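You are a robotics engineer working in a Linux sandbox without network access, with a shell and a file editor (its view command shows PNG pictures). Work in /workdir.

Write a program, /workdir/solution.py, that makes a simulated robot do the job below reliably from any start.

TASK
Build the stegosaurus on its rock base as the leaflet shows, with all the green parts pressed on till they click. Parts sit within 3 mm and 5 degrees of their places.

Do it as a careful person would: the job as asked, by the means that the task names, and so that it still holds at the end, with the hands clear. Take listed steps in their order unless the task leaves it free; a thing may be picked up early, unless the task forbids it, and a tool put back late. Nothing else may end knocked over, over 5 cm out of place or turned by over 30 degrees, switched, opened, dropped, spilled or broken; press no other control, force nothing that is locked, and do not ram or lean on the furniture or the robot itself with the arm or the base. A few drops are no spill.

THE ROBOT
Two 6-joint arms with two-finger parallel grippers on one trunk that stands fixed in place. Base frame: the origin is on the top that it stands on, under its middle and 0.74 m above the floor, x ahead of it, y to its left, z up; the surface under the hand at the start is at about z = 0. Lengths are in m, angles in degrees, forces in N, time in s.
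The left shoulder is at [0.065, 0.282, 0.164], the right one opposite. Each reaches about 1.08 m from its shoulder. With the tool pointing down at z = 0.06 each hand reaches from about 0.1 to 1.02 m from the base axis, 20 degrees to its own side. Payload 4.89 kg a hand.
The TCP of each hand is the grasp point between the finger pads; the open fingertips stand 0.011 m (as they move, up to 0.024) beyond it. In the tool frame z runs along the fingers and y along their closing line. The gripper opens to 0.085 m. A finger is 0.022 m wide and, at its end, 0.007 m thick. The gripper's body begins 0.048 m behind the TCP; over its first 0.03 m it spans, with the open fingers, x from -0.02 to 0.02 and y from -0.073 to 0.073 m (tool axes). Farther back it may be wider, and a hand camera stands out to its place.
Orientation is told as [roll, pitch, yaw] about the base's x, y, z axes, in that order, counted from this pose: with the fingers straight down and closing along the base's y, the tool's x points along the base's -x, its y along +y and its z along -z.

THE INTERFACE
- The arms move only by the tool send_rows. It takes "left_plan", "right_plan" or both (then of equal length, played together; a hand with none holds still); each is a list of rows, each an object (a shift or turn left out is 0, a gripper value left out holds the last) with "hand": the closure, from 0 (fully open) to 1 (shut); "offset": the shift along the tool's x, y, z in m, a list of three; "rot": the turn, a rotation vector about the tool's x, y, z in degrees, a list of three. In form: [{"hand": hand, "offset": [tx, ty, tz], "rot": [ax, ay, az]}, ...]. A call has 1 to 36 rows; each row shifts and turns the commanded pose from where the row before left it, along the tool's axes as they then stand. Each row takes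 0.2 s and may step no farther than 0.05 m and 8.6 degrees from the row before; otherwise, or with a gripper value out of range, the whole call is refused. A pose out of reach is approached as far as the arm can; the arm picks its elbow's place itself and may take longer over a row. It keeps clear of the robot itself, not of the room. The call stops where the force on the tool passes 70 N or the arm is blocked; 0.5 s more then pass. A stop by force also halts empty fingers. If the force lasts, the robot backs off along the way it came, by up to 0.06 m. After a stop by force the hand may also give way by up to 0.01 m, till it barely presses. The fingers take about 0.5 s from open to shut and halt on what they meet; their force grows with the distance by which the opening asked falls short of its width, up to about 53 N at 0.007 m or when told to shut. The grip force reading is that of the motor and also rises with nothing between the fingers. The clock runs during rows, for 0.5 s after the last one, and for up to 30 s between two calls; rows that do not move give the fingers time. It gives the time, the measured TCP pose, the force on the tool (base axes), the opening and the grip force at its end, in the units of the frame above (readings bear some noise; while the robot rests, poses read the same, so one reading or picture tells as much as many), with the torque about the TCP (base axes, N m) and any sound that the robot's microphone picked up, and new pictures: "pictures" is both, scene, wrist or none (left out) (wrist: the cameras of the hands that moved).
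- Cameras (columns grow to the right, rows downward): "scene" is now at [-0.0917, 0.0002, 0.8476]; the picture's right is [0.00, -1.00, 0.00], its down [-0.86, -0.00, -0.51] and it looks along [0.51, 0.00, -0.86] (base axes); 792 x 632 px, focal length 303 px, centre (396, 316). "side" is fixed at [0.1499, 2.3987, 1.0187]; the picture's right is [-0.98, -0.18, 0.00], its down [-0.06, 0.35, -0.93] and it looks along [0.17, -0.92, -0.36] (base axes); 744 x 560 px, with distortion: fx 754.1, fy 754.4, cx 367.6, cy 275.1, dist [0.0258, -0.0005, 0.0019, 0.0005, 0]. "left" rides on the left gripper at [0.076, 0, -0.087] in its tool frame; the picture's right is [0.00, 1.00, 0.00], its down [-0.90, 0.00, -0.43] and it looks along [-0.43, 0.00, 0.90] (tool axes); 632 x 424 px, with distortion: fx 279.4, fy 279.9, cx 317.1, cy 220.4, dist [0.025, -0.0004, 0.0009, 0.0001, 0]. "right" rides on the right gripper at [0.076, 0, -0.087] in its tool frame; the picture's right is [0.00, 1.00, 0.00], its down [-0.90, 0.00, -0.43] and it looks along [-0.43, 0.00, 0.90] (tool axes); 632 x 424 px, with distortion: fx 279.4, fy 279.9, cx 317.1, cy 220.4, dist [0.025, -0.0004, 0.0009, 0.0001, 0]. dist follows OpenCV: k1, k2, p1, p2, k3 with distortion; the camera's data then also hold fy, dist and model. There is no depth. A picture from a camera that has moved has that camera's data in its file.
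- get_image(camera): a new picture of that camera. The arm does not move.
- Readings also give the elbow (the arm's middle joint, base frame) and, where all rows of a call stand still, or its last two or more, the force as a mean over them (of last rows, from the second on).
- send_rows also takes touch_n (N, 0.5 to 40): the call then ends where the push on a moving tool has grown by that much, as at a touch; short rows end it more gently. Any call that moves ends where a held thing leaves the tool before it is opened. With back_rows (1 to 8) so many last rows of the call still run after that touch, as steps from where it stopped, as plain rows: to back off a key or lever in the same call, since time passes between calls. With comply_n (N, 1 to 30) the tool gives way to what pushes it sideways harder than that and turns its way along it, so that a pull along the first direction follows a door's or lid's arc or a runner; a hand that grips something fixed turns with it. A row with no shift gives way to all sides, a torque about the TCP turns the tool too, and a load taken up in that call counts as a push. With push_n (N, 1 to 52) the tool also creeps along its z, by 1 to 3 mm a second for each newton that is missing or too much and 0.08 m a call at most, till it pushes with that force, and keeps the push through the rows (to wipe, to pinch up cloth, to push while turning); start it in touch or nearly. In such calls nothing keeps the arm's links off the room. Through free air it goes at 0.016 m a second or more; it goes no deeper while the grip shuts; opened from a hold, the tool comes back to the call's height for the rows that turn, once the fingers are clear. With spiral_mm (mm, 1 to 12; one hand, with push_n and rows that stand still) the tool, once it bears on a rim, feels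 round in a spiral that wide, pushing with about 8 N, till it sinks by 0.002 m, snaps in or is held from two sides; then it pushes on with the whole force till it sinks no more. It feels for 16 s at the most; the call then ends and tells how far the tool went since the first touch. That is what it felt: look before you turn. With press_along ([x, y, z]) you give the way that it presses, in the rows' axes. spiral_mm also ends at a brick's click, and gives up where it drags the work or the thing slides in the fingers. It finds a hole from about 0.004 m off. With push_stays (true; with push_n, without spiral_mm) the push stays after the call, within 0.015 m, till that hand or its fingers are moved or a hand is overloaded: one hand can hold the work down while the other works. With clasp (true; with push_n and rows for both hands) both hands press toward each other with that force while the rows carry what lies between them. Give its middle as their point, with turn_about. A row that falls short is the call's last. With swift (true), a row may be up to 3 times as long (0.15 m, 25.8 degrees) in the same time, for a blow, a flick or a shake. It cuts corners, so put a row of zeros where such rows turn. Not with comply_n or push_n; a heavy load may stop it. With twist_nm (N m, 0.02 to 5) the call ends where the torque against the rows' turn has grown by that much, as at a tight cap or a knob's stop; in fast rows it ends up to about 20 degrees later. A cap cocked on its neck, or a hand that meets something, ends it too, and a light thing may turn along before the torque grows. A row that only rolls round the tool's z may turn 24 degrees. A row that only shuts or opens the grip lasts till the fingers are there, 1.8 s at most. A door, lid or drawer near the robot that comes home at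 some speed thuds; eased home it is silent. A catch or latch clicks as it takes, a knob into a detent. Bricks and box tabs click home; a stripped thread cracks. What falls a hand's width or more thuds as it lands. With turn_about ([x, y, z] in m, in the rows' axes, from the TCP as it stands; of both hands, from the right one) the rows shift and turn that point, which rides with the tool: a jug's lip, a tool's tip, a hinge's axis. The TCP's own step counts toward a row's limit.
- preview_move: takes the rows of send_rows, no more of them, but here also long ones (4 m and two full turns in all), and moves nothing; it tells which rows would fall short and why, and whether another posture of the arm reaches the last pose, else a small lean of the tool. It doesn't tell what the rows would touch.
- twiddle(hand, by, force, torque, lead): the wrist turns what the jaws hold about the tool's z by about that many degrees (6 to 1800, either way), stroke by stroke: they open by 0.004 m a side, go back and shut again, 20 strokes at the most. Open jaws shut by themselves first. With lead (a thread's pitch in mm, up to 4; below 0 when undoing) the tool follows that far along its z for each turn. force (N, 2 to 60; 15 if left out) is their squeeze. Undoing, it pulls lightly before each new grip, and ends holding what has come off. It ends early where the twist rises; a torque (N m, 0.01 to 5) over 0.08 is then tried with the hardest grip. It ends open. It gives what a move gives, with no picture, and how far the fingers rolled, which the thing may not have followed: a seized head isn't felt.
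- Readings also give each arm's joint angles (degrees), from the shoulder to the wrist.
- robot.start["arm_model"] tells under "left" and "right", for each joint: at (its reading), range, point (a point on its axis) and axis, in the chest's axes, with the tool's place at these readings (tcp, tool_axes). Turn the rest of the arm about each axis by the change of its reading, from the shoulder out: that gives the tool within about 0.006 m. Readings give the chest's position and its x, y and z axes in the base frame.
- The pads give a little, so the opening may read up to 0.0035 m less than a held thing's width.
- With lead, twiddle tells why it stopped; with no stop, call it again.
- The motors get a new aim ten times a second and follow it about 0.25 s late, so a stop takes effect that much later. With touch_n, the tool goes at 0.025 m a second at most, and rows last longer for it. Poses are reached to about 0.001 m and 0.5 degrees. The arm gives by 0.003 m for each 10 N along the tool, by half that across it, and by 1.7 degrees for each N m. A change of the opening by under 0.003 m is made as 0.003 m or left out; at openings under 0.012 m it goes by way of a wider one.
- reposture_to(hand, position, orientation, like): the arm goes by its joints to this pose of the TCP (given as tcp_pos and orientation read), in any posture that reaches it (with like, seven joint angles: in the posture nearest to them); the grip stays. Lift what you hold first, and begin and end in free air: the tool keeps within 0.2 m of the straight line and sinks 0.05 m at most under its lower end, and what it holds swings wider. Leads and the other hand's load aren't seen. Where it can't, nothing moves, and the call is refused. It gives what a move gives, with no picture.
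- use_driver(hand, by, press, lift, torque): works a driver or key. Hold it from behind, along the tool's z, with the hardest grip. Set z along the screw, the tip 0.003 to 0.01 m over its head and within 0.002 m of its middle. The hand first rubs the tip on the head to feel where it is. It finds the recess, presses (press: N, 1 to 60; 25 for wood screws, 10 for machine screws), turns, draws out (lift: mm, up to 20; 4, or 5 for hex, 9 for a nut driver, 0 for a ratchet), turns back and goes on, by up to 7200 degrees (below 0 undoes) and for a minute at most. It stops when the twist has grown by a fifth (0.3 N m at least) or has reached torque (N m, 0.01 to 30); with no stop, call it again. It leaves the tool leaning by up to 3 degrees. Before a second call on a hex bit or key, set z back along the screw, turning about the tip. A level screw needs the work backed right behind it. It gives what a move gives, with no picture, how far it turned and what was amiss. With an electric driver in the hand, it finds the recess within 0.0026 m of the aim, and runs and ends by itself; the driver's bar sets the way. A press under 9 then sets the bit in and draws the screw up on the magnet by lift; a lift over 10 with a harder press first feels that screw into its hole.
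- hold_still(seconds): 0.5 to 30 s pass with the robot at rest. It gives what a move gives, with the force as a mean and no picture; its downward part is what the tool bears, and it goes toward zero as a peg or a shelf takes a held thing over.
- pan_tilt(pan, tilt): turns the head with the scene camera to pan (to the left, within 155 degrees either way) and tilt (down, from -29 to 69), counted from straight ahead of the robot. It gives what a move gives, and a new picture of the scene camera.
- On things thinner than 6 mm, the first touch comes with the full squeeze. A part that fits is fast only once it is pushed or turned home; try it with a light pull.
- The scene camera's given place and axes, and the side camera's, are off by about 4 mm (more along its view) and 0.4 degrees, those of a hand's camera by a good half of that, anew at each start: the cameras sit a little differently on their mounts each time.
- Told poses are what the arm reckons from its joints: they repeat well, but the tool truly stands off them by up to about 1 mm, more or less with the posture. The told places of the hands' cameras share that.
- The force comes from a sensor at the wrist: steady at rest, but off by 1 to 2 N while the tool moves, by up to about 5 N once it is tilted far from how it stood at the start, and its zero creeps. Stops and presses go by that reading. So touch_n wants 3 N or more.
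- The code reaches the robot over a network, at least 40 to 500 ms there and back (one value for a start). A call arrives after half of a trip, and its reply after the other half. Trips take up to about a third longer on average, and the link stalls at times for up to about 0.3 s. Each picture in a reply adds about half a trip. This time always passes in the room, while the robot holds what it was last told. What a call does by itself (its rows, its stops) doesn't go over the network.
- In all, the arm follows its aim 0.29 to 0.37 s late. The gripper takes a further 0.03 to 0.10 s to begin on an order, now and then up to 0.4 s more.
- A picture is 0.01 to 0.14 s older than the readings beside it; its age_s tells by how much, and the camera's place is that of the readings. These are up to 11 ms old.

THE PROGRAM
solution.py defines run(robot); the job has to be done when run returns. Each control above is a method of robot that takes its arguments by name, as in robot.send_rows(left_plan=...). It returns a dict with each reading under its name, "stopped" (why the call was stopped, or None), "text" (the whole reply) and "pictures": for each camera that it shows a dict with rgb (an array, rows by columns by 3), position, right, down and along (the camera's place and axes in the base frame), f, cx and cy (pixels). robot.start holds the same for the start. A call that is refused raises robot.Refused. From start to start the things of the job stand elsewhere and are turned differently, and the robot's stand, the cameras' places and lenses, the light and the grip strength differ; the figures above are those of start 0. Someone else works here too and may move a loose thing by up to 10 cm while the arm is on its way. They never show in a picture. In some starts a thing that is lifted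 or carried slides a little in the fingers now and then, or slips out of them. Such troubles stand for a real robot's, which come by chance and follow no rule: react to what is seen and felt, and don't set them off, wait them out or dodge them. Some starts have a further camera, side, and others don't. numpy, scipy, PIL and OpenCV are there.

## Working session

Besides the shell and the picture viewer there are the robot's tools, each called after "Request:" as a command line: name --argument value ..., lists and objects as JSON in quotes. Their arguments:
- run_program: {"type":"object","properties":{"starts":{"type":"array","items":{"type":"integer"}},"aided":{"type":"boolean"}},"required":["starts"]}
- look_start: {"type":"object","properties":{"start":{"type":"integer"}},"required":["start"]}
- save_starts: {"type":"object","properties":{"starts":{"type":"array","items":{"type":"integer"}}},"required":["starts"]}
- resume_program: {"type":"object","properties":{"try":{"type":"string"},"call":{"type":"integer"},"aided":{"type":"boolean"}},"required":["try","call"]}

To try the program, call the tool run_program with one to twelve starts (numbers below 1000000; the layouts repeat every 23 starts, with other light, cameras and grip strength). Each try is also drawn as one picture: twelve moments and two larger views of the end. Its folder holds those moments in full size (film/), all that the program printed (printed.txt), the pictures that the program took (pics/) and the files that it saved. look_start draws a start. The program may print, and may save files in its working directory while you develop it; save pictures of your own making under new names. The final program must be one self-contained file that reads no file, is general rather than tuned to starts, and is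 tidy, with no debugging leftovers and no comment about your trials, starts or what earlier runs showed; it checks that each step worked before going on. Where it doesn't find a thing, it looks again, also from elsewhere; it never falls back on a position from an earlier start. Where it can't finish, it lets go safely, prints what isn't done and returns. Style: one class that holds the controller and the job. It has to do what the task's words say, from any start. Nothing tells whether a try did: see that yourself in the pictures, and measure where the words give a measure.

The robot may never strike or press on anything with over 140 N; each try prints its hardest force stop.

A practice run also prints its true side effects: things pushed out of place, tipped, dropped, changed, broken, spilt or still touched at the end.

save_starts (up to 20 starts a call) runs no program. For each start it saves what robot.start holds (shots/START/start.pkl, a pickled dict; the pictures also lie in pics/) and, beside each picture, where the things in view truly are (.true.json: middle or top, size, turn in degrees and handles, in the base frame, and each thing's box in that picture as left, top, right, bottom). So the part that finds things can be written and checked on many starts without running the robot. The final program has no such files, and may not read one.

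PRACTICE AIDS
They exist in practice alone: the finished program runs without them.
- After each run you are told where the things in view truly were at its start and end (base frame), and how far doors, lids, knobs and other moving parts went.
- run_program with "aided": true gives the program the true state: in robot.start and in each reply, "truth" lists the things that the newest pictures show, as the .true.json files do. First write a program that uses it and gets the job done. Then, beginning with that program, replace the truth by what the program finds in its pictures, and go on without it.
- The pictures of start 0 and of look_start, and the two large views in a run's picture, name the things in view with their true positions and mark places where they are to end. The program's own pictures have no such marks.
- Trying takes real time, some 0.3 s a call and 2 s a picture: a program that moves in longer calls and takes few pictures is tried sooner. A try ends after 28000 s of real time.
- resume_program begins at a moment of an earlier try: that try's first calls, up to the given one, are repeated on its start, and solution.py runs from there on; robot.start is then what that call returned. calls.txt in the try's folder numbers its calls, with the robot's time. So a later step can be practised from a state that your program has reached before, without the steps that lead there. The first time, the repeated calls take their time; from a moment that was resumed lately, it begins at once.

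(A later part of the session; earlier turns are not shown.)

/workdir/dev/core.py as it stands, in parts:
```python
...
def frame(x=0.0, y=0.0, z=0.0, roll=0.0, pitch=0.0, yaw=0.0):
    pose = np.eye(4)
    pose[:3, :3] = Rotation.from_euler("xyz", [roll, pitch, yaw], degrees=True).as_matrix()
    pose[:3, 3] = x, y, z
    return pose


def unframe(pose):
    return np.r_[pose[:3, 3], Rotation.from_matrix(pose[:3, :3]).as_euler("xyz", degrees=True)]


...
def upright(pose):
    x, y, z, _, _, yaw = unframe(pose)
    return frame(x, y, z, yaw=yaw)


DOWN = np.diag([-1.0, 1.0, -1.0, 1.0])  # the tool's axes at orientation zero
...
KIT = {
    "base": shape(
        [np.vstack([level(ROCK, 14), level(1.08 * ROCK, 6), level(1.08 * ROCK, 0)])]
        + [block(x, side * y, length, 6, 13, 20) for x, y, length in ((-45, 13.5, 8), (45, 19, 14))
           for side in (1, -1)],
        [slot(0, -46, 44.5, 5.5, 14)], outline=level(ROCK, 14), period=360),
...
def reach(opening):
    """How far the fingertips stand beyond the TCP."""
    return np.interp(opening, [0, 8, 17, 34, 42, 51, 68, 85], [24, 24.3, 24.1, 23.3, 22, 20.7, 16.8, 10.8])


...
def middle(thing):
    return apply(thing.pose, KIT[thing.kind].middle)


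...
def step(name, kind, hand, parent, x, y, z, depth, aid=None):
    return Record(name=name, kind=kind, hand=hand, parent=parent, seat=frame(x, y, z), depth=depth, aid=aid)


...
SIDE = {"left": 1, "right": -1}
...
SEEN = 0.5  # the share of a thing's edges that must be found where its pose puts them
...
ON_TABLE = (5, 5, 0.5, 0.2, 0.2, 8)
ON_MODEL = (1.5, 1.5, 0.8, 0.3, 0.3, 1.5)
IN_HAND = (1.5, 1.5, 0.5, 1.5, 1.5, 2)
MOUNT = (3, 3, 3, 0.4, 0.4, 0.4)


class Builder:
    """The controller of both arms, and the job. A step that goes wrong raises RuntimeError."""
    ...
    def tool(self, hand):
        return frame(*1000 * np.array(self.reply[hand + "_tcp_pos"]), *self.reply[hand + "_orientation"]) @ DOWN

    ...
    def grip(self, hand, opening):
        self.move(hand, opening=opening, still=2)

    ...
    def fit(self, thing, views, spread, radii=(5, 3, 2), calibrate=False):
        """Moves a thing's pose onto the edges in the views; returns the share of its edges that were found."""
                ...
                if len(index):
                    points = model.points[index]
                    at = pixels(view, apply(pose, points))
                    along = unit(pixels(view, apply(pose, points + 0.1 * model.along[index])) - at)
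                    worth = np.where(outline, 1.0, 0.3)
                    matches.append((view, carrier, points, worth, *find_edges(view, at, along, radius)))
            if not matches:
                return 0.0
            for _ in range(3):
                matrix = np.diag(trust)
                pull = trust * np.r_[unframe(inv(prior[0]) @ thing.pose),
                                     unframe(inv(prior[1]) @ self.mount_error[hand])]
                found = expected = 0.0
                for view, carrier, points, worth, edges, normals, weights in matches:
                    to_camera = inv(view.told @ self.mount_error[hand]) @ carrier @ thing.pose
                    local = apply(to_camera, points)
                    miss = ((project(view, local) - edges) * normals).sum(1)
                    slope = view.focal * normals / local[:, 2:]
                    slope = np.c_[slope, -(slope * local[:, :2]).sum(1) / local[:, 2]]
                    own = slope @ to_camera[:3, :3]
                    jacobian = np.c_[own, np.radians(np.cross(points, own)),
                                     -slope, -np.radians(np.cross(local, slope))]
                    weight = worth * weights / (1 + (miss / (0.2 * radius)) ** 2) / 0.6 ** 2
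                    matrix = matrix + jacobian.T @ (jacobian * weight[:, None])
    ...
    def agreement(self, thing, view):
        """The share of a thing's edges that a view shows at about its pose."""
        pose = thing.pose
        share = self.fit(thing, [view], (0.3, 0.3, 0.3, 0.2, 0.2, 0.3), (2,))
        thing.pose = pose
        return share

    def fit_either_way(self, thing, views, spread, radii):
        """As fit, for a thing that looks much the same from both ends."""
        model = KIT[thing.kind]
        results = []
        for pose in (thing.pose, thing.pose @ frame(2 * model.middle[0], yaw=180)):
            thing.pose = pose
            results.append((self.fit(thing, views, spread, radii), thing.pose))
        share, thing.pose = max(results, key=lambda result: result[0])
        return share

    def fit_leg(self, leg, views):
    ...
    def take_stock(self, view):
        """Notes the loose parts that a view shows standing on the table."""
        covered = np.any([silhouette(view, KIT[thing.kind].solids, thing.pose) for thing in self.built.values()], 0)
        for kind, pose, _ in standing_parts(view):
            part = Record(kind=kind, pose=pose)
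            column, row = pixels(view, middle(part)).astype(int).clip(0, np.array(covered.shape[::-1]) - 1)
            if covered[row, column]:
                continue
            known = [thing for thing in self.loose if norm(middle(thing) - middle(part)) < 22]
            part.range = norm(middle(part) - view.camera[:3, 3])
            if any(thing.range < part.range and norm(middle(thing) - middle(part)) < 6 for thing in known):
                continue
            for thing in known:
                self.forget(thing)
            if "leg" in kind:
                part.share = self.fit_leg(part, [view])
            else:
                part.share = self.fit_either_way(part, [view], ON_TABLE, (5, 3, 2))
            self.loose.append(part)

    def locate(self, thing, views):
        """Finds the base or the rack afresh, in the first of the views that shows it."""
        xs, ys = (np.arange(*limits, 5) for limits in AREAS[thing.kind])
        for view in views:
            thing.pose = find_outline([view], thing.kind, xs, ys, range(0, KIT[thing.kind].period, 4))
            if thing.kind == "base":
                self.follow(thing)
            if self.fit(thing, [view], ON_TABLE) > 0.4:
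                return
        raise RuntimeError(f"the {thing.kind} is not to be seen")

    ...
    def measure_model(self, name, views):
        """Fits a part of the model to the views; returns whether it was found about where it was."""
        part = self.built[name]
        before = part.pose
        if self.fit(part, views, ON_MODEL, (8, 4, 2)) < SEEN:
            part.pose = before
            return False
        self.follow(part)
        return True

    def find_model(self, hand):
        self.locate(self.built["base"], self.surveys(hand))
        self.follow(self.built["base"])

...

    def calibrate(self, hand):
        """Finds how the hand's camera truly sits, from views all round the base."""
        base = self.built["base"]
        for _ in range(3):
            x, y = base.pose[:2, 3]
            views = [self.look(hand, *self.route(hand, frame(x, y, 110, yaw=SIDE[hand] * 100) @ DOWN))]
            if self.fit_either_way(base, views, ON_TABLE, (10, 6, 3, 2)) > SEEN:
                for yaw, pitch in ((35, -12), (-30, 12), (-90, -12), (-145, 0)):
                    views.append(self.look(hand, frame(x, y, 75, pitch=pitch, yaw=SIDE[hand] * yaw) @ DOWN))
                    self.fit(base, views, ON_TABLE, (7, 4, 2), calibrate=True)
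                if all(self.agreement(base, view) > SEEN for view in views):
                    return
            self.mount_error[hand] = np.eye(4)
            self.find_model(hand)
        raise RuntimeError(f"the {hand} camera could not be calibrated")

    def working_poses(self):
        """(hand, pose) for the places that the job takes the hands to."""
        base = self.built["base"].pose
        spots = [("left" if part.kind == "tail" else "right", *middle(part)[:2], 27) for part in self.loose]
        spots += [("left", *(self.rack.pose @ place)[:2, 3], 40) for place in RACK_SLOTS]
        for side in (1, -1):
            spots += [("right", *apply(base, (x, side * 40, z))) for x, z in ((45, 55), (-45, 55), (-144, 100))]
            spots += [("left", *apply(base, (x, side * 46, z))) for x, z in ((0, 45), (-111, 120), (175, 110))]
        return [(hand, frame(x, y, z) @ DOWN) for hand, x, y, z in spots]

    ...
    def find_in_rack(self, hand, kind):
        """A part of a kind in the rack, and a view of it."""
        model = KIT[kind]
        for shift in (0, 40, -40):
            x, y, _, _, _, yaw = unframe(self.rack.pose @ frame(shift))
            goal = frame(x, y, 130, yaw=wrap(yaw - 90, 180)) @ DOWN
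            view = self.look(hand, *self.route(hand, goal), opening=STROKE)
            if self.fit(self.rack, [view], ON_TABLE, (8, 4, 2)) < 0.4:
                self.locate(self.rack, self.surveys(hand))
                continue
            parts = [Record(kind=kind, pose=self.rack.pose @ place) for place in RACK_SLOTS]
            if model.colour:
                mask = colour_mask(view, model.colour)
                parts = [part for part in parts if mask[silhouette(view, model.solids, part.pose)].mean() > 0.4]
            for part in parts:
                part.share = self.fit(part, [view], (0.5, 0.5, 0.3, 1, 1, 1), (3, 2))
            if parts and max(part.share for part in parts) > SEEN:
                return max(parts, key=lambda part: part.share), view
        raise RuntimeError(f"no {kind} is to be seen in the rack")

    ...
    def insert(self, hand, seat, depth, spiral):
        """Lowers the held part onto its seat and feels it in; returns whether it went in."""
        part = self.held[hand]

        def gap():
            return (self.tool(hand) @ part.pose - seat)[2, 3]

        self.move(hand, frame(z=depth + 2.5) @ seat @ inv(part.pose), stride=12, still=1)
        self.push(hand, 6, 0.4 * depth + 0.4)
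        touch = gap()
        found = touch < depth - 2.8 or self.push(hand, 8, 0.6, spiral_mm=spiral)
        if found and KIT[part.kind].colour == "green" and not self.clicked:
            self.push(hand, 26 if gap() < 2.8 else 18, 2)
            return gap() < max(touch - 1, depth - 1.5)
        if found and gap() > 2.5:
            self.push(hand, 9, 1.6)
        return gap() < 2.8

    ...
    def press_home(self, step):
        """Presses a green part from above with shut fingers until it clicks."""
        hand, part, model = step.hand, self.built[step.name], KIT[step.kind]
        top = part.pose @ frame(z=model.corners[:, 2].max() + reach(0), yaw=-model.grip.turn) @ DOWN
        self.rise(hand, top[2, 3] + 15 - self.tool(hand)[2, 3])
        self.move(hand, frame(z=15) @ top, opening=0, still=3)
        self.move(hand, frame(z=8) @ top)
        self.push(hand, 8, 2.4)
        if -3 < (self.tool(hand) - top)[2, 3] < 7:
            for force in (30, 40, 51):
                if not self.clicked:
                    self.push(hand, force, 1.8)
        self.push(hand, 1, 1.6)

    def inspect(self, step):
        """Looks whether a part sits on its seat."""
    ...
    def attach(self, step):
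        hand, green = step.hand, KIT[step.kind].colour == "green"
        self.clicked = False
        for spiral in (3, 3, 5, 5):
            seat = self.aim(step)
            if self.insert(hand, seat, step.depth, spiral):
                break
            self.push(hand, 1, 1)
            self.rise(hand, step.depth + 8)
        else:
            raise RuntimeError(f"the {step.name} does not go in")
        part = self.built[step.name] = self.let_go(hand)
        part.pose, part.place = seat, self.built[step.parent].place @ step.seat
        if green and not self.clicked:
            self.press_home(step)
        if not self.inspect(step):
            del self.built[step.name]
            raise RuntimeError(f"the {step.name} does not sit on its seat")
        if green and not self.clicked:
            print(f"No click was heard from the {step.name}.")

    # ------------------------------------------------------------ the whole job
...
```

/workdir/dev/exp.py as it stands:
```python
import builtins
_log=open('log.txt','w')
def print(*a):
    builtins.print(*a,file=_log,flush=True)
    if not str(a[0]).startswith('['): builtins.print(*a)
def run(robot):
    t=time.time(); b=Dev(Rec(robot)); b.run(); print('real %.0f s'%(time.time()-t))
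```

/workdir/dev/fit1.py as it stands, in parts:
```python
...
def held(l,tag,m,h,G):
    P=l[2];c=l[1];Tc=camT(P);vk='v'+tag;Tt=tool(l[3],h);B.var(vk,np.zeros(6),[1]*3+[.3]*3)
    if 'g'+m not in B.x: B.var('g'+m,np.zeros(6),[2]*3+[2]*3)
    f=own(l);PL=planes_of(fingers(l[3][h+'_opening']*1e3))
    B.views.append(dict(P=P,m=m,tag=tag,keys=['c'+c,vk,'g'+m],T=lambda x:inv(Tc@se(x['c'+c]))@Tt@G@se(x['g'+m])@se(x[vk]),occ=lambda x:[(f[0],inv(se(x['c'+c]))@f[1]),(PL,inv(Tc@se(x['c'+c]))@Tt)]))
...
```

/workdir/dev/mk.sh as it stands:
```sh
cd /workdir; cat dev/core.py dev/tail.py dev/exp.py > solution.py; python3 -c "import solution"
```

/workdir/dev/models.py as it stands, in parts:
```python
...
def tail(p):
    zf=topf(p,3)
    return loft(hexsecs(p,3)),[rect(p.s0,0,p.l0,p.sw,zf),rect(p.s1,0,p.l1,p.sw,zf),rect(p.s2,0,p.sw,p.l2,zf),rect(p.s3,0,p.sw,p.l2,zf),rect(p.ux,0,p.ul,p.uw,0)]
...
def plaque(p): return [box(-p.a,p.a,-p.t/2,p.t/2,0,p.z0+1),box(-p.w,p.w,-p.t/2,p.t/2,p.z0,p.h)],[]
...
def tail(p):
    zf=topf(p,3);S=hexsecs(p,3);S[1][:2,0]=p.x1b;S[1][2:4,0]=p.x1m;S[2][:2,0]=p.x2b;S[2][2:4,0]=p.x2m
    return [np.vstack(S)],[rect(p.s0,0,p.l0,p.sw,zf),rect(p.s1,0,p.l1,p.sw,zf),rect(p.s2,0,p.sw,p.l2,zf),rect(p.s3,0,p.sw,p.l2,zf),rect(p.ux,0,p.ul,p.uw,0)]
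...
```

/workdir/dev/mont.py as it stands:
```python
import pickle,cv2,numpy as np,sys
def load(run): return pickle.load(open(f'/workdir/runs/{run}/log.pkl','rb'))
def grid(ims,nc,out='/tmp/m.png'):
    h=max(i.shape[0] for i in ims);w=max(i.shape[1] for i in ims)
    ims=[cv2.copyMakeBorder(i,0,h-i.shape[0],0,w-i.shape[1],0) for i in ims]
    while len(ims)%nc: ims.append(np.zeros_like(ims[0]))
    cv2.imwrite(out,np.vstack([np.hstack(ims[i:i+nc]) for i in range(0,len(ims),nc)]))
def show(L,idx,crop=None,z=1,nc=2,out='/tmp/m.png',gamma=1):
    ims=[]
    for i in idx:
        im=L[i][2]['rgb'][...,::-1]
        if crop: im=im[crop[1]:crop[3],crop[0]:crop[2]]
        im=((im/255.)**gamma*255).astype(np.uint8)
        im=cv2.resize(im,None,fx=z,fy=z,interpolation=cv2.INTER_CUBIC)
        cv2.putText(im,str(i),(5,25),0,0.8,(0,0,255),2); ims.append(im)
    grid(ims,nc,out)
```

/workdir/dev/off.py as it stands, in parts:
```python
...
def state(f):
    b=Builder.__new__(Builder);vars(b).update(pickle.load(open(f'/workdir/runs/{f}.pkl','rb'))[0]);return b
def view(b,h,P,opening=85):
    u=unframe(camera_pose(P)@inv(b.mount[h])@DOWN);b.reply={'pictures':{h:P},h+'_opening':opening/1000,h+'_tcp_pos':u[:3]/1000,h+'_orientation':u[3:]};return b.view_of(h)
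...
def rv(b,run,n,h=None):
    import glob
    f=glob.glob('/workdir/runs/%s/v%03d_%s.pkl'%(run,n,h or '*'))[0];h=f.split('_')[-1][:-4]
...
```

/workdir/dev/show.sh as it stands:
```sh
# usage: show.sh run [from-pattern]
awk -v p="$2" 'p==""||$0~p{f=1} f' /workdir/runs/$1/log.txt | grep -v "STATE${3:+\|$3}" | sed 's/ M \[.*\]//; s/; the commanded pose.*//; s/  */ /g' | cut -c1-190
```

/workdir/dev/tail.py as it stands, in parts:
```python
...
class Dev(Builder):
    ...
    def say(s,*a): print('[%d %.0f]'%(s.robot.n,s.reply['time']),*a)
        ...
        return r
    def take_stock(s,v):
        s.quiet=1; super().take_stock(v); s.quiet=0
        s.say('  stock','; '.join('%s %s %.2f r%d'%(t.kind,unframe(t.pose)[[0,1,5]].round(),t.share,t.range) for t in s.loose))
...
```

View /tmp/m.png

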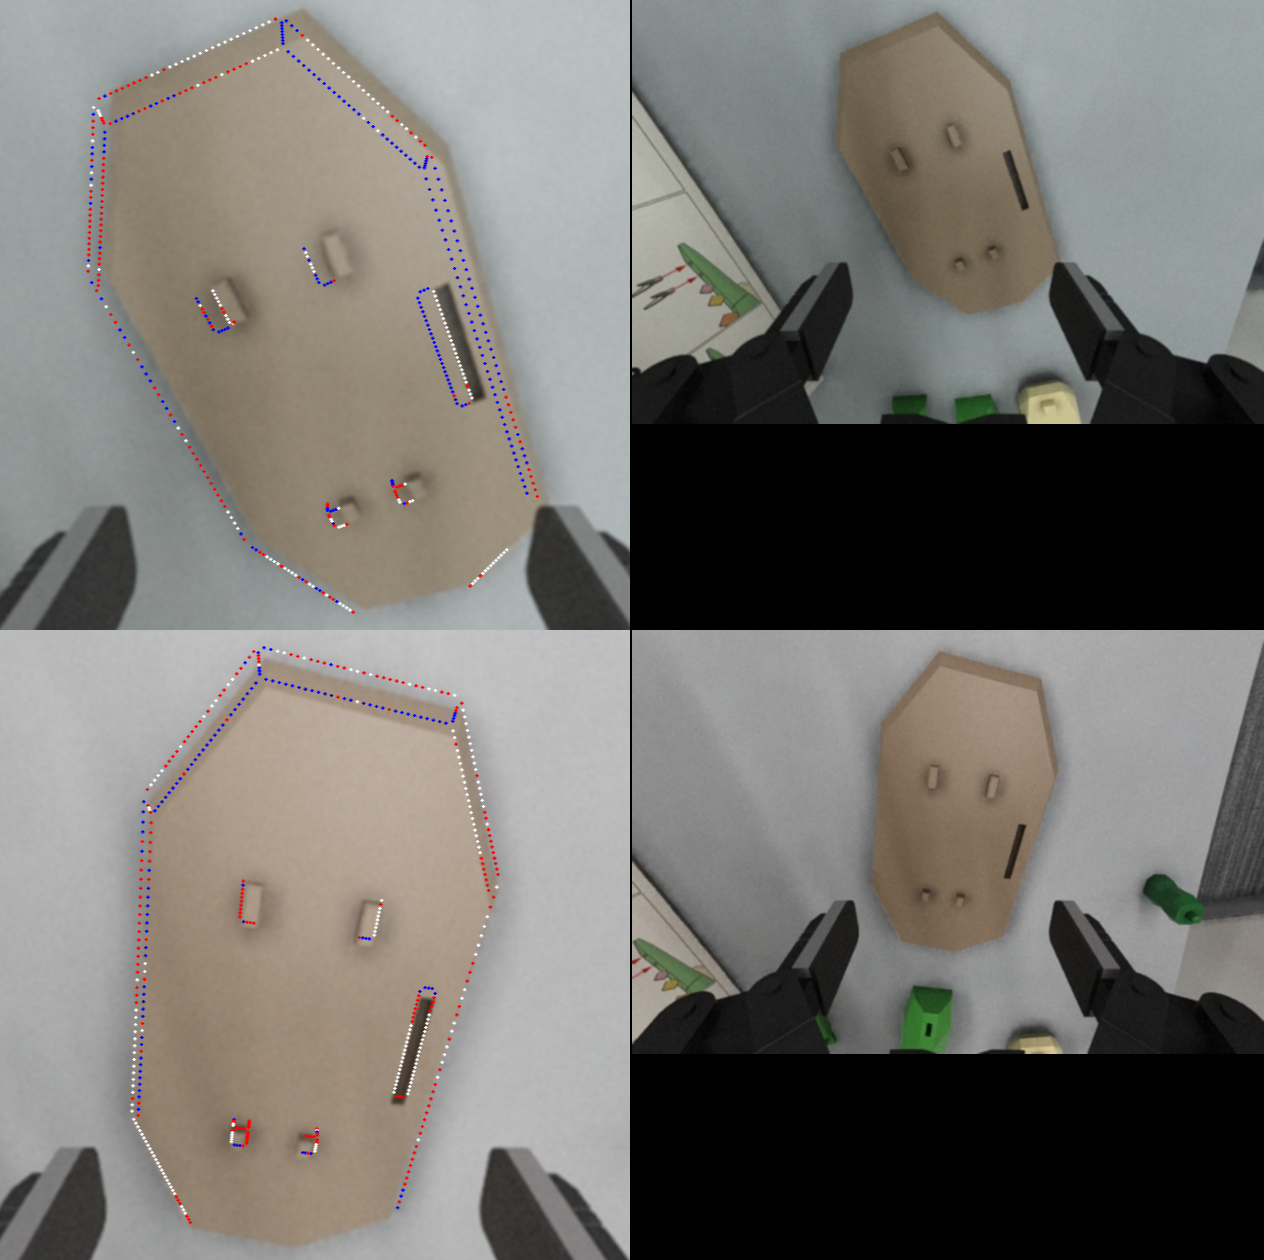

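```bash
cd /workdir && python3 - <<'E'
s=open('dev/core.py').read()
def rep(a,b):
    global s
    assert s.count(a)==1,(s.count(a),a)
    s=s.replace(a,b)
rep('''MOUNT = (3, 3, 3, 0.4, 0.4, 0.4)
''','''ROUGH = (6, 6, 4, 0.4, 0.4, 8)
MOUNT = (3, 3, 3, 0.4, 0.4, 0.4)
''')
rep('''    def fit_either_way(self, thing, views, spread, radii):
        """As fit, for a thing that looks much the same from both ends."""
        model = KIT[thing.kind]
        results = []
        for pose in (thing.pose, thing.pose @ frame(2 * model.middle[0], yaw=180)):
            thing.pose = pose
            results.append((self.fit(thing, views, spread, radii), thing.pose))
        share, thing.pose = max(results, key=lambda result: result[0])
        return share
''','''    def fit_best(self, thing, views, spread, guesses, radii=(8, 4, 2), enough=1.0):
        """As fit, from each of some first guesses in turn until one is good enough."""
        results = []
        for thing.pose in guesses:
            results.append((self.fit(thing, views, spread, radii), thing.pose))
            if results[-1][0] > enough:
                break
        share, thing.pose = max(results, key=lambda result: result[0])
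        return share

    def search(self, thing, views, spread):
        """As fit, for a thing that may stand some way off."""
        guesses = [thing.pose @ frame(x, y) for x, y in product((0, 5, -5), repeat=2)]
        return self.fit_best(thing, views, spread, guesses, enough=0.66)

    def fit_either_way(self, thing, views, spread):
        """As fit, for a thing that looks much the same from both ends."""
        turned = thing.pose @ frame(2 * KIT[thing.kind].middle[0], yaw=180)
        return self.fit_best(thing, views, spread, (thing.pose, turned), (5, 3, 2))
''')
rep("self.fit_either_way(part, [view], ON_TABLE, (5, 3, 2))","self.fit_either_way(part, [view], ON_TABLE)")
rep('''            if self.fit(thing, [view], ON_TABLE) > 0.4:
                return
''','''            if self.fit_either_way(thing, [view], ROUGH) > SEEN or self.search(thing, [view], ROUGH) > SEEN:
                thing.pose = frame(z=-thing.pose[2, 3]) @ upright(thing.pose)
                return
''')
rep("if self.fit(part, views, ON_MODEL, (8, 4, 2)) < SEEN:","if self.search(part, views, ON_MODEL) < SEEN:")
rep("if self.fit(self.rack, [view], ON_TABLE, (8, 4, 2)) < 0.4:","if self.search(self.rack, [view], ON_TABLE) < 0.45:")
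a=s.index('    def calibrate(self, hand):'); b=s.index('    def working_poses')
s=s[:a]+'''    def calibrate(self, hand):
        """Finds how the hand's camera truly sits, from views all round the base."""
        base = self.built["base"]
        for _ in range(3):
            x, y = base.pose[:2, 3]
            views, places = [], []
            for z, pitch, yaw in ((110, 0, 100), (75, -12, 35), (75, 12, -30), (75, -12, -90), (75, 0, -145)):
                goal = frame(x, y, z, pitch=pitch, yaw=SIDE[hand] * yaw) @ DOWN
                views.append(self.look(hand, *([goal] if views else self.route(hand, goal))))
                if self.search(base, views[-1:], ROUGH) < 0.4:
                    break
                places.append(base.pose[:3, 3])
            else:
                matrix = np.vstack([np.c_[np.eye(3, 2), -view.told[:3, :3]] for view in views])
                x, y, *shift = np.linalg.lstsq(matrix, np.concatenate(places), rcond=None)[0]
                base.pose, self.mount_error[hand] = frame(x, y, yaw=unframe(base.pose)[5]), frame(*shift)
                self.fit(base, views, ON_TABLE, (4, 3, 2), calibrate=True)
                if all(self.agreement(base, view) > SEEN for view in views):
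                    return
            self.mount_error[hand] = np.eye(4)
            self.find_model(hand)
        raise RuntimeError(f"the {hand} camera could not be calibrated")

'''+s[b:]
rep('''        results = []
        for x, z, pitch in product((0, 5, -5), (0, 5, 10), (0, 12, -12)):
            part.pose = frame(x, 0, z, pitch=pitch) @ gripped
            results.append((self.fit(part, views[:1], (5, 5, 5, 8, 8, 8), (12, 6, 3, 2)), part.pose))
        share, part.pose = max(results, key=lambda result: result[0])
        if share < SEEN:
''','''        guesses = [frame(x, 0, z, pitch=pitch) @ gripped for x, z, pitch in product((0, 5, -5), (0, 5, 10), (0, 12, -12))]
        if self.fit_best(part, views[:1], (5, 5, 5, 8, 8, 8), guesses, (12, 6, 3, 2), 0.8) < SEEN:
''')
rep('''        touch = gap()
''','''        touch = gap()
        if touch < -3:
            raise RuntimeError(f"the {part.kind} met no seat")
''')
rep('''        top = part.pose @ frame(z=model.corners[:, 2].max() + reach(0), yaw=-model.grip.turn) @ DOWN
''','''        top = part.pose @ frame(model.grip.x, 0, model.corners[:, 2].max() + reach(0), yaw=-model.grip.turn) @ DOWN
''')
rep('''        if -3 < (self.tool(hand) - top)[2, 3] < 7:''','''        if -4 < (self.tool(hand) - top)[2, 3] < 7:''')
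rep('''        if green and not self.clicked:
            self.press_home(step)
        if not self.inspect(step):
            del self.built[step.name]
            raise RuntimeError(f"the {step.name} does not sit on its seat")
        if green and not self.clicked:
            print(f"No click was heard from the {step.name}.")
''','''        for _ in range(3):
            if green and not self.clicked:
                self.press_home(step)
            if self.inspect(step) and (self.clicked or not green):
                return
        del self.built[step.name]
        raise RuntimeError(f"the {step.name} is not fast on its seat")
''')
open('dev/core.py','w').write(s)
E
cat > /tmp/t2.py <<'E'
import sys; sys.path.insert(0,'/workdir/dev')
from off import *
for run,ns,s,pose in (('021_start8',(10,14,18),8,(452.8,-30.7,0,0,0,103.2)),('021_start7',(23,27,31),7,(501.2,-60.5,0,0,0,71.2))):
    st=pickle.load(open('/workdir/shots/%d/start.pkl'%s,'rb')); b=Builder(Record(start=st))
    for n in ns:
        v=rv(b,run,n); t=Record(kind='base',pose=frame(*pose)); t0=time.time()
        print(s,n,b.search(t,[v],ROUGH),unframe(t.pose),time.time()-t0)
import glob
class F(Builder):
    def look(s,h,*a,**k): return rv(s,s.run_,s.q.pop(0))
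    def route(s,*a): return []
for run,s in (('018_start5',5),('021_start0',0),('021_start12',12)):
    b0=state(run+'/plaque')
    for h in SIDE:
        ns=sorted(int(f.split('/v')[1][:3]) for f in glob.glob('/workdir/runs/%s/v*_%s.pkl'%(run,h)))
        n0=pickle.load(open('/workdir/runs/%s/plaque.pkl'%run,'rb'))[1]
        b=F.__new__(F); vars(b).update(vars(state(run+'/plaque'))); b.run_=run; b.q=[n for n in ns if n<=n0][-5:]; b.mount_error[h]=np.eye(4)
        b.built['base'].pose=frame(3,-2)@b.built['base'].pose; t0=time.time()
        b.calibrate(h); print(run,h,unframe(b.mount_error[h]),unframe(b0.mount_error[h]),unframe(b.built['base'].pose),'%.1f s'%(time.time()-t0))
E
python3 /tmp/t2.py
```

```text
8 10 0.8239226416175811 [458.2  -29.98   0.25   0.58  -0.54 103.09] 0.08680105209350586
8 14 0.820641694533239 [458.21 -30.05   0.42   0.55  -0.54 103.14] 0.08727431297302246
8 18 0.8234299323012246 [457.95 -30.28   0.18   0.69  -0.61 103.05] 0.08844256401062012
7 23 0.7813039117498994 [501.02 -66.75  -0.41   0.07  -0.05  71.22] 0.2084517478942871
7 27 0.761446499885858 [500.79 -66.93  -0.46  -0.04   0.05  71.22] 0.20380353927612305
7 31 0.757189984974977 [500.73 -66.66  -0.54  -0.1    0.04  71.24] 0.20441865921020508
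018_start5 left [-2.02  1.88 -2.91  0.36  0.28  0.07] [-2.03  1.85 -2.9   0.36  0.29  0.06] [483.86 -62.02  -0.03   0.03  -0.   118.15] 0.6 s
018_start5 right [ 0.72 -0.62  1.95  0.12 -0.11 -0.1 ] [ 0.71 -0.57  1.88  0.12 -0.11 -0.09] [484.04 -61.93   0.6   -0.04  -0.04 118.23] 0.3 s
021_start0 left [-2.96 -0.52 -1.12  0.    0.01  0.05] [-2.95 -0.51 -1.1   0.01  0.01  0.06] [514.53 -71.31  -0.35  -0.09   0.01  68.65] 0.4 s
021_start0 right [-0.02 -0.04 -0.64  0.03  0.04 -0.28] [ 0.01  0.   -0.7   0.03  0.03 -0.3 ] [514.21 -71.23   0.15   0.05   0.11  68.88] 0.4 s
021_start12 left [-0.59 -1.22  1.72 -0.03  0.15 -0.01] [-0.62 -1.24  1.83 -0.02  0.16 -0.03] [468.55 -83.38  -0.38  -0.01   0.13 100.87] 1.2 s
021_start12 right [ 1.43  0.05 -1.73 -0.1  -0.22  0.1 ] [ 1.41  0.04 -1.72 -0.1  -0.21  0.11] [468.52 -81.57  -0.02  -0.01  -0.14 100.8 ] 0.5 s
```

```bash
cd /workdir && python3 - <<'E'
s=open('dev/tail.py').read()
s=s.replace("    def take_stock(s,v):","""    def fit_best(s,thing,views,spread,*a,**k):
        q=s.quiet; s.quiet=1; p0=thing.pose; r=super().fit_best(thing,views,spread,*a,**k); s.quiet=q
        if not q: s.say('  best',thing.kind,'held' if thing is s.held[views[0].hand] else '','%.2f'%r,unframe(thing.pose),'d',unframe(inv(p0)@thing.pose))
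        return r
    def take_stock(s,v):""")
open('dev/tail.py','w').write(s)
E
sh dev/mk.sh; rm -f log.txt
```

```text
(no output)
```

Request:
run_program --starts '[7,12,8,19]'

```text
start 7: the program ran to its end; ended at 860 s after 459 calls; force stops 0; side effects: none; picture: runs/022_start7/film.png
truly, at the start (base frame, m): rock base middle [0.501, -0.064, 0.011], turned 71.0 degrees; model belly middle [0.544, -0.383, 0.016], turned 89.0 degrees; red back plate middle [0.554, 0.318, 0.03], turned 113.0 degrees; orange back plate middle [0.539, 0.202, 0.026], turned 113.0 degrees; orange back plate middle [0.479, 0.34, 0.026], turned 113.0 degrees; yellow back plate middle [0.574, 0.272, 0.023], turned 113.0 degrees; pink back plate middle [0.499, 0.294, 0.02], turned 113.0 degrees; yellow back plate middle [0.519, 0.248, 0.023], turned 113.0 degrees; pink back plate middle [0.534, 0.364, 0.02], turned 113.0 degrees; tail spike middle [0.459, 0.386, 0.024], turned 113.0 degrees; tail spike middle [0.514, 0.41, 0.024], turned 113.0 degrees; title plaque middle [0.594, 0.226, 0.018], turned 113.0 degrees; thin leg middle [0.655, -0.136, 0.022], turned 81.0 degrees; thin leg middle [0.64, -0.25, 0.022], turned 99.0 degrees; thick leg middle [0.629, -0.321, 0.022], turned 98.0 degrees; thick leg middle [0.616, -0.423, 0.022], turned 117.0 degrees
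truly, at the end (base frame, m): rock base middle [0.502, -0.063, 0.011], turned 71.0 degrees; model belly middle [0.5, -0.063, 0.066], turned 71.0 degrees; red back plate middle [0.5, -0.062, 0.125], turned 71.0 degrees; orange back plate middle [0.513, -0.027, 0.118], turned 70.0 degrees; orange back plate middle [0.488, -0.099, 0.118], turned 71.0 degrees; yellow back plate middle [0.529, 0.02, 0.106], turned 71.0 degrees; pink back plate middle [0.464, -0.168, 0.099], turned 71.0 degrees; yellow back plate middle [0.473, -0.141, 0.105], turned 71.0 degrees; pink back plate middle [0.538, 0.048, 0.101], turned 71.0 degrees; tail spike middle [0.557, 0.103, 0.099], turned 71.0 degrees; tail spike middle [0.548, 0.076, 0.101], turned 72.0 degrees; title plaque middle [0.543, -0.079, 0.019], turned 70.0 degrees; thin leg middle [0.472, -0.101, 0.036], turned 70.0 degrees; thin leg middle [0.497, -0.11, 0.036], turned 70.0 degrees; thick leg middle [0.533, -0.027, 0.036], turned 70.0 degrees; thick leg middle [0.497, -0.014, 0.036], turned 71.0 degrees
The stegosaurus is built.
real 1607 s

start 12: the program ran to its end; ended at 972 s after 471 calls; force stops 0; side effects: none; picture: runs/022_start12/film.png
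truly, at the start (base frame, m): rock base middle [0.471, -0.081, 0.011], turned 101.0 degrees; model belly middle [0.537, -0.325, 0.016], turned 94.0 degrees; red back plate middle [0.572, 0.256, 0.03], turned 108.0 degrees; orange back plate middle [0.545, 0.143, 0.026], turned 108.0 degrees; orange back plate middle [0.499, 0.286, 0.026], turned 108.0 degrees; yellow back plate middle [0.587, 0.208, 0.023], turned 108.0 degrees; pink back plate middle [0.514, 0.238, 0.02], turned 108.0 degrees; yellow back plate middle [0.53, 0.19, 0.023], turned 108.0 degrees; pink back plate middle [0.557, 0.304, 0.02], turned 108.0 degrees; tail spike middle [0.484, 0.333, 0.024], turned 108.0 degrees; tail spike middle [0.541, 0.351, 0.024], turned 108.0 degrees; title plaque middle [0.602, 0.161, 0.018], turned 108.0 degrees; thin leg middle [0.593, -0.143, 0.022], turned 62.0 degrees; thin leg middle [0.596, -0.31, 0.022], turned 89.0 degrees; thick leg middle [0.648, -0.316, 0.022], turned 118.0 degrees; thick leg middle [0.474, -0.416, 0.022], turned 79.0 degrees
truly, at the end (base frame, m): rock base middle [0.472, -0.081, 0.011], turned 100.0 degrees; model belly middle [0.471, -0.082, 0.066], turned 100.0 degrees; red back plate middle [0.471, -0.082, 0.125], turned 101.0 degrees; orange back plate middle [0.478, -0.12, 0.118], turned 101.0 degrees; orange back plate middle [0.464, -0.045, 0.118], turned 100.0 degrees; yellow back plate middle [0.455, 0.003, 0.106], turned 100.0 degrees; pink back plate middle [0.45, 0.033, 0.101], turned 100.0 degrees; yellow back plate middle [0.486, -0.164, 0.105], turned 101.0 degrees; pink back plate middle [0.492, -0.192, 0.099], turned 101.0 degrees; tail spike middle [0.44, 0.09, 0.099], turned 100.0 degrees; tail spike middle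 [0.445, 0.062, 0.101], turned 99.0 degrees; title plaque middle [0.516, -0.074, 0.019], turned 100.0 degrees; thin leg middle [0.492, -0.124, 0.036], turned 100.0 degrees; thin leg middle [0.465, -0.129, 0.036], turned 101.0 degrees; thick leg middle [0.444, -0.041, 0.036], turned 100.0 degrees; thick leg middle [0.481, -0.034, 0.036], turned 100.0 degrees
back, attempt 1: the back is no longer where it was
The stegosaurus is built.
real 1740 s

start 8: the program ran to its end; ended at 934 s after 559 calls; force stops 0; side effects: none; picture: runs/022_start8/film.png
truly, at the start (base frame, m): rock base middle [0.457, -0.031, 0.011], turned 103.0 degrees; model belly middle [0.521, -0.32, 0.016], turned 97.0 degrees; red back plate middle [0.546, 0.286, 0.03], turned 68.0 degrees; orange back plate middle [0.452, 0.216, 0.026], turned 68.0 degrees; orange back plate middle [0.509, 0.355, 0.026], turned 68.0 degrees; yellow back plate middle [0.527, 0.239, 0.023], turned 68.0 degrees; pink back plate middle [0.49, 0.309, 0.02], turned 68.0 degrees; yellow back plate middle [0.471, 0.262, 0.023], turned 68.0 degrees; pink back plate middle [0.565, 0.332, 0.02], turned 68.0 degrees; tail spike middle [0.528, 0.401, 0.024], turned 68.0 degrees; tail spike middle [0.584, 0.378, 0.024], turned 68.0 degrees; title plaque middle [0.508, 0.193, 0.018], turned 68.0 degrees; thin leg middle [0.599, -0.261, 0.022], turned 117.0 degrees; thin leg middle [0.619, -0.379, 0.022], turned 126.0 degrees; thick leg middle [0.648, -0.316, 0.022], turned 83.0 degrees; thick leg middle [0.649, -0.436, 0.022], turned 58.0 degrees
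truly, at the end (base frame, m): rock base middle [0.458, -0.031, 0.011], turned 103.0 degrees; model belly middle [0.456, -0.032, 0.066], turned 102.0 degrees; red back plate middle [0.456, -0.033, 0.125], turned 103.0 degrees; orange back plate middle [0.448, 0.005, 0.118], turned 103.0 degrees; orange back plate middle [0.465, -0.069, 0.118], turned 102.0 degrees; yellow back plate middle [0.474, -0.114, 0.105], turned 103.0 degrees; pink back plate middle [0.432, 0.082, 0.101], turned 102.0 degrees; yellow back plate middle [0.438, 0.053, 0.106], turned 102.0 degrees; pink back plate middle [0.481, -0.141, 0.099], turned 103.0 degrees; tail spike middle [0.54, 0.396, 0.02], turned 68.0 degrees; tail spike middle [0.426, 0.111, 0.101], turned 102.0 degrees; title plaque middle [0.501, -0.023, 0.019], turned 103.0 degrees; thin leg middle [0.453, -0.08, 0.036], turned 102.0 degrees; thin leg middle [0.48, -0.074, 0.036], turned 103.0 degrees; thick leg middle [0.465, 0.015, 0.036], turned 102.0 degrees; thick leg middle [0.428, 0.007, 0.036], turned 103.0 degrees
inner spike, attempt 1: the inner spike does not go in
outer spike, attempt 1: no spike is to be seen in the rack
outer spike, attempt 2: no spike is to be seen in the rack
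outer spike, attempt 3: no spike is to be seen in the rack
outer spike, attempt 4: no spike is to be seen in the rack
Stopped: the outer spike could not be fitted
Not fitted: outer spike
real 1790 s

start 19: the program ran to its end; ended at 614 s after 376 calls; force stops 0; side effects: none; picture: runs/022_start19/film.png
truly, at the start (base frame, m): rock base middle [0.505, -0.043, 0.011], turned 58.0 degrees; model belly middle [0.536, -0.351, 0.016], turned 84.0 degrees; red back plate middle [0.593, 0.312, 0.03], turned 108.0 degrees; orange back plate middle [0.567, 0.199, 0.026], turned 108.0 degrees; orange back plate middle [0.52, 0.341, 0.026], turned 108.0 degrees; yellow back plate middle [0.608, 0.265, 0.023], turned 108.0 degrees; pink back plate middle [0.536, 0.293, 0.02], turned 108.0 degrees; yellow back plate middle [0.551, 0.246, 0.023], turned 108.0 degrees; pink back plate middle [0.577, 0.36, 0.02], turned 108.0 degrees; tail spike middle [0.504, 0.388, 0.024], turned 108.0 degrees; tail spike middle [0.561, 0.407, 0.024], turned 108.0 degrees; title plaque middle [0.624, 0.218, 0.018], turned 108.0 degrees; thin leg middle [0.659, -0.178, 0.022], turned 102.0 degrees; thin leg middle [0.642, -0.289, 0.022], turned 69.0 degrees; thick leg middle [0.65, -0.338, 0.022], turned 109.0 degrees; thick leg middle [0.534, -0.491, 0.022], turned 90.0 degrees
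truly, at the end (base frame, m): rock base middle [0.506, -0.043, 0.011], turned 58.0 degrees; model belly middle [0.504, -0.043, 0.066], turned 58.0 degrees; red back plate middle [0.593, 0.312, 0.03], turned 108.0 degrees; orange back plate middle [0.567, 0.199, 0.026], turned 108.0 degrees; orange back plate middle [0.52, 0.341, 0.026], turned 108.0 degrees; yellow back plate middle [0.608, 0.265, 0.023], turned 108.0 degrees; pink back plate middle [0.536, 0.293, 0.02], turned 108.0 degrees; yellow back plate middle [0.552, 0.246, 0.023], turned 108.0 degrees; pink back plate middle [0.577, 0.36, 0.02], turned 108.0 degrees; tail spike middle [0.504, 0.388, 0.024], turned 108.0 degrees; tail spike middle [0.561, 0.407, 0.024], turned 108.0 degrees; title plaque middle [0.543, -0.068, 0.019], turned 58.0 degrees; thin leg middle [0.468, -0.074, 0.036], turned 58.0 degrees; thin leg middle [0.491, -0.088, 0.036], turned 58.0 degrees; thick leg middle [0.544, -0.015, 0.036], turned 58.0 degrees; thick leg middle [0.511, 0.005, 0.036], turned 59.0 degrees
neck, attempt 1: the fingers met something on their way to the neck
tail, attempt 1: the tail is no longer where it was
front orange plate, attempt 1: the right hand fell short
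front orange plate, attempt 2: the right hand fell short
front orange plate, attempt 3: the right hand fell short
front orange plate, attempt 4: the right hand fell short
Stopped: the front orange plate could not be fitted
Not fitted: front orange plate, red plate, hind orange plate, pink neck plate, yellow neck plate, yellow tail plate, pink tail plate, inner spike, outer spike
real 951 s
```

```bash
cd /workdir; sh dev/show.sh 022_start8 "===== inner spike" "stock\|agree\|push left 1 " | sed 's/TEXT left the left tool went since the first touch//; s/stopped in row 3 (left hand)//' | cut -c1-150 | head -60
```

```text
[400 692] ===== inner spike
[402 696] best rack 0.80 [518.27 297.28 2.33 0.22 -0.16 68.24] d [-0.16 -0.46 0.09 0.05 0.05 0.07]
[403 696] grasp (0, 19) gap 8.1
[404 698] fit spike 0.80 [528.01 402.03 6.59 -0.06 -0.03 68.11] d [ 0.7 -0.28 -1.2 -0.03 -0. -0.05] 
[411 708] fit spike held 0.32 [ 0.03 0.01 37.23 -178.96 -0.37 90.33] d [ 0.64 -0.16 0.08 0.9 0.4 -0.35] 
[411 708] best spike held 0.53 [ -3.42 -0.2 42.14 -179.39 -0.95 89.87] d [-0.16 -3.54 -4.85 -0.44 0.59 0.45]
[411 708] best tail 0.83 [442.03 36.52 75.73 -0.35 0.51 102.09] d [-0.67 -0.11 -0.55 0. 0.42 -0.17]
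[414 716] push left 6 [-1.22 -0.32 5.77 -0.29 0.05 -0.26] F [0.4, 1.0, 7.2] open 4.8
[415 718] push left 9 [-1.26 -0.51 5.67 -0.29 0.05 -0.26] F [-0.3, 1.1, 9.5] open 4.8
[420 724] fit spike held 0.68 [ -3.48 -0.37 42.28 -179.29 -0.87 89.67] d [-0.17 -0.06 -0.14 0.1 -0.07 0.2 ] 
[420 724] best tail 0.83 [442.19 36.33 75.93 -0.34 0.42 102.12] d [-0.22 -0.12 0.2 0.01 -0.09 0.03]
[423 731] push left 6 [-0.81 -0.43 5.02 -0.39 0.08 -0.09] F [-0.6, 1.0, 6.8] open 4.8
[424 734] push left 9 [-0.96 -0.45 5.03 -0.59 0.18 -0.09] F [0.5, 0.8, 7.7] open 4.8
[429 739] fit spike held 0.91 [ -3.58 -0.43 42.4 -179.31 -0.83 89.67] d [-0.06 -0.09 -0.11 -0.03 -0.04 0. ] 
[429 739] best tail 0.78 [442.29 36.08 76.04 -0.34 0.47 102.08] d [-0.26 -0.04 0.11 -0. 0.05 -0.03]
[432 747] push left 6 [-0.17 -0.66 5.05 -0.32 0.04 -0.15] F [0.4, 0.4, 5.2] open 4.8
[433 749] push left 9 [-0.26 -0.9 4.93 -0.12 0.03 -0.15] F [-1.6, 1.5, 10.3] open 4.8
[438 755] fit spike held 0.77 [ -3.61 -0.56 42.39 -179.32 -0.76 89.57] d [-0.13 -0.03 0.01 -0.01 -0.07 0.1 ] 
[438 755] best tail 0.83 [442.35 36.44 75.88 -0.29 0.53 102.05] d [ 0.33 -0.13 -0.16 0.04 0.06 -0.03]
[441 763] push left 6 [-0.08 -0.17 5.29 -0.12 -0.04 0.08] F [0.3, 0.5, 5.3] open 4.8
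[442 765] push left 9 [-0.2 -0.25 5.19 -0.12 -0.04 0.08] F [-0.1, 1.0, 7.6] open 4.8
inner spike, attempt 1: the inner spike does not go in
[449 776] push left 6 [ 0. -0.43 1.77 -0.12 -0.14 -0.48] F [-1.0, -0.5, 6.0] open 4.8
[460 794] best neck 0.81 [ 472.18 -102.1 73.43 0.01 0.19 103.02] d [ 0.29 -0.25 -0.57 0.01 0.19 0.97]
[465 802] best rack 0.80 [517.89 297.49 2.52 0.21 -0.23 68.2 ] d [ 0.05 0.44 0.19 -0.01 -0.06 -0.04]
[466 802] grasp (0, 19) gap 8.0
[467 804] fit spike 0.75 [583.37 379.57 7.59 -0.2 -0.17 67.87] d [ 0.22 -0.23 -0.33 -0.02 -0.06 0.3 ] 
[474 815] fit spike held 0.82 [ -0.79 0.5 36.88 179.75 -0.36 90.1 ] d [ 0.32 -0.19 -0.07 0.15 0.23 -0.08] 
[474 815] best tail 0.79 [442.4 36.41 75.42 -0.04 0.37 102.11] d [-0.34 -2.19 1.42 -0.04 0.37 -0.91]
[477 822] push left 6 [ 0.07 -0.12 10.8 -0.35 0.36 -0.32] F [0.3, 0.4, 4.3] open 4.8
[478 826] : [-0.001, 0.0004, -0.0096] | : it sank and bears again, or is held from two sides
[478 826] spiral left 8 [ 1.02 0.96 0.9 -0.15 0.16 -0.32] F [0.1, -0.2, 1.7] open 4.8
[482 832] best tail 0.89 [442.06 36.82 75.55 -0.06 0.32 102.23] d [ 0.47 0.24 0.14 -0.02 -0.05 0.11]
[482 832] fit spike 0.48 [425.1 111.56 82.84 -0.02 0.02 101.59] d [ 0.63 0.75 -0.16 -0.02 0.02 -0.64] 
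[482 832] ===== outer spike
[484 834] best rack 0.82 [518.18 297.3 2.4 0.11 -0.14 68.24] d [-0.07 -0.35 -0.12 -0.1 0.09 0.04]
[486 836] best rack 0.81 [518.39 297.43 2.48 0.07 -0.11 68.17] d [ 0.2 -0.14 0.07 -0.04 0.03 -0.07]
[488 837] best rack 0.78 [517.79 297.11 2.44 0.11 -0.05 68.27] d [-0.53 0.43 -0.04 0.03 0.06 0.1 ]
outer spike, attempt 1: no spike is to be seen in the rack
[498 853] best neck 0.80 [ 471.71 -102.08 73.6 0.03 0.21 103.28] d [-0.03 0.45 -0.4 0.03 0.21 1.05]
[503 861] best rack 0.80 [518.01 297.72 2.49 0.04 -0.05 68.14] d [ 0.65 0.03 0.05 -0.07 -0. -0.13]
[505 862] best rack 0.82 [518.46 297.52 2.38 0.07 -0.1 68.17] d [-0.02 -0.5 -0.11 0.03 -0.05 0.03]
[507 864] best rack 0.70 [517.74 297.3 2.26 0.32 -0.16 68.3 ] d [-0.47 0.59 -0.12 0.25 -0.05 0.14]
outer spike, attempt 2: no spike is to be seen in the rack
[517 880] best neck 0.83 [ 471.85 -101.74 73.51 0.09 0.35 102.96] d [ 0.3 -0.22 -0.09 0.06 0.14 -0.32]
[522 888] best rack 0.81 [518.04 297.41 2.57 0.21 -0.2 68.27] d [ 0.21 -0.24 0.31 -0.12 -0.04 -0.03]
[524 889] best rack 0.82 [518.4 297.57 2.4 0.18 -0.19 68.18] d [ 0.28 -0.28 -0.17 -0.03 0.01 -0.09]
[526 891] best rack 0.74 [517.78 297.17 2.44 0.28 -0.09 68.29] d [-0.6 0.43 0.04 0.1 0.1 0.11]
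outer spike, attempt 3: no spike is to be seen in the rack
[536 906] best neck 0.76 [ 471.43 -101.64 73.69 0.22 0.37 102.93] d [ 0.19 0.38 0.18 0.12 0.02 -0.03]
[541 915] best rack 0.67 [518.17 297.3 2.13 0.39 -0.09 68.2 ] d [ 0.27 -0.31 -0.31 0.11 0. -0.09]
[543 916] best rack 0.80 [518.35 297.57 2.37 0.28 -0.19 68.16] d [ 0.32 -0.07 0.24 -0.11 -0.1 -0.05]
[545 918] best rack 0.83 [517.91 297.25 2.55 0.15 -0.04 68.18] d [-0.46 0.28 0.18 -0.13 0.15 0.02]
outer spike, attempt 4: no spike is to be seen in the rack
Stopped: the outer spike could not be fitted
Not fitted: outer spike
real 1790 s
```

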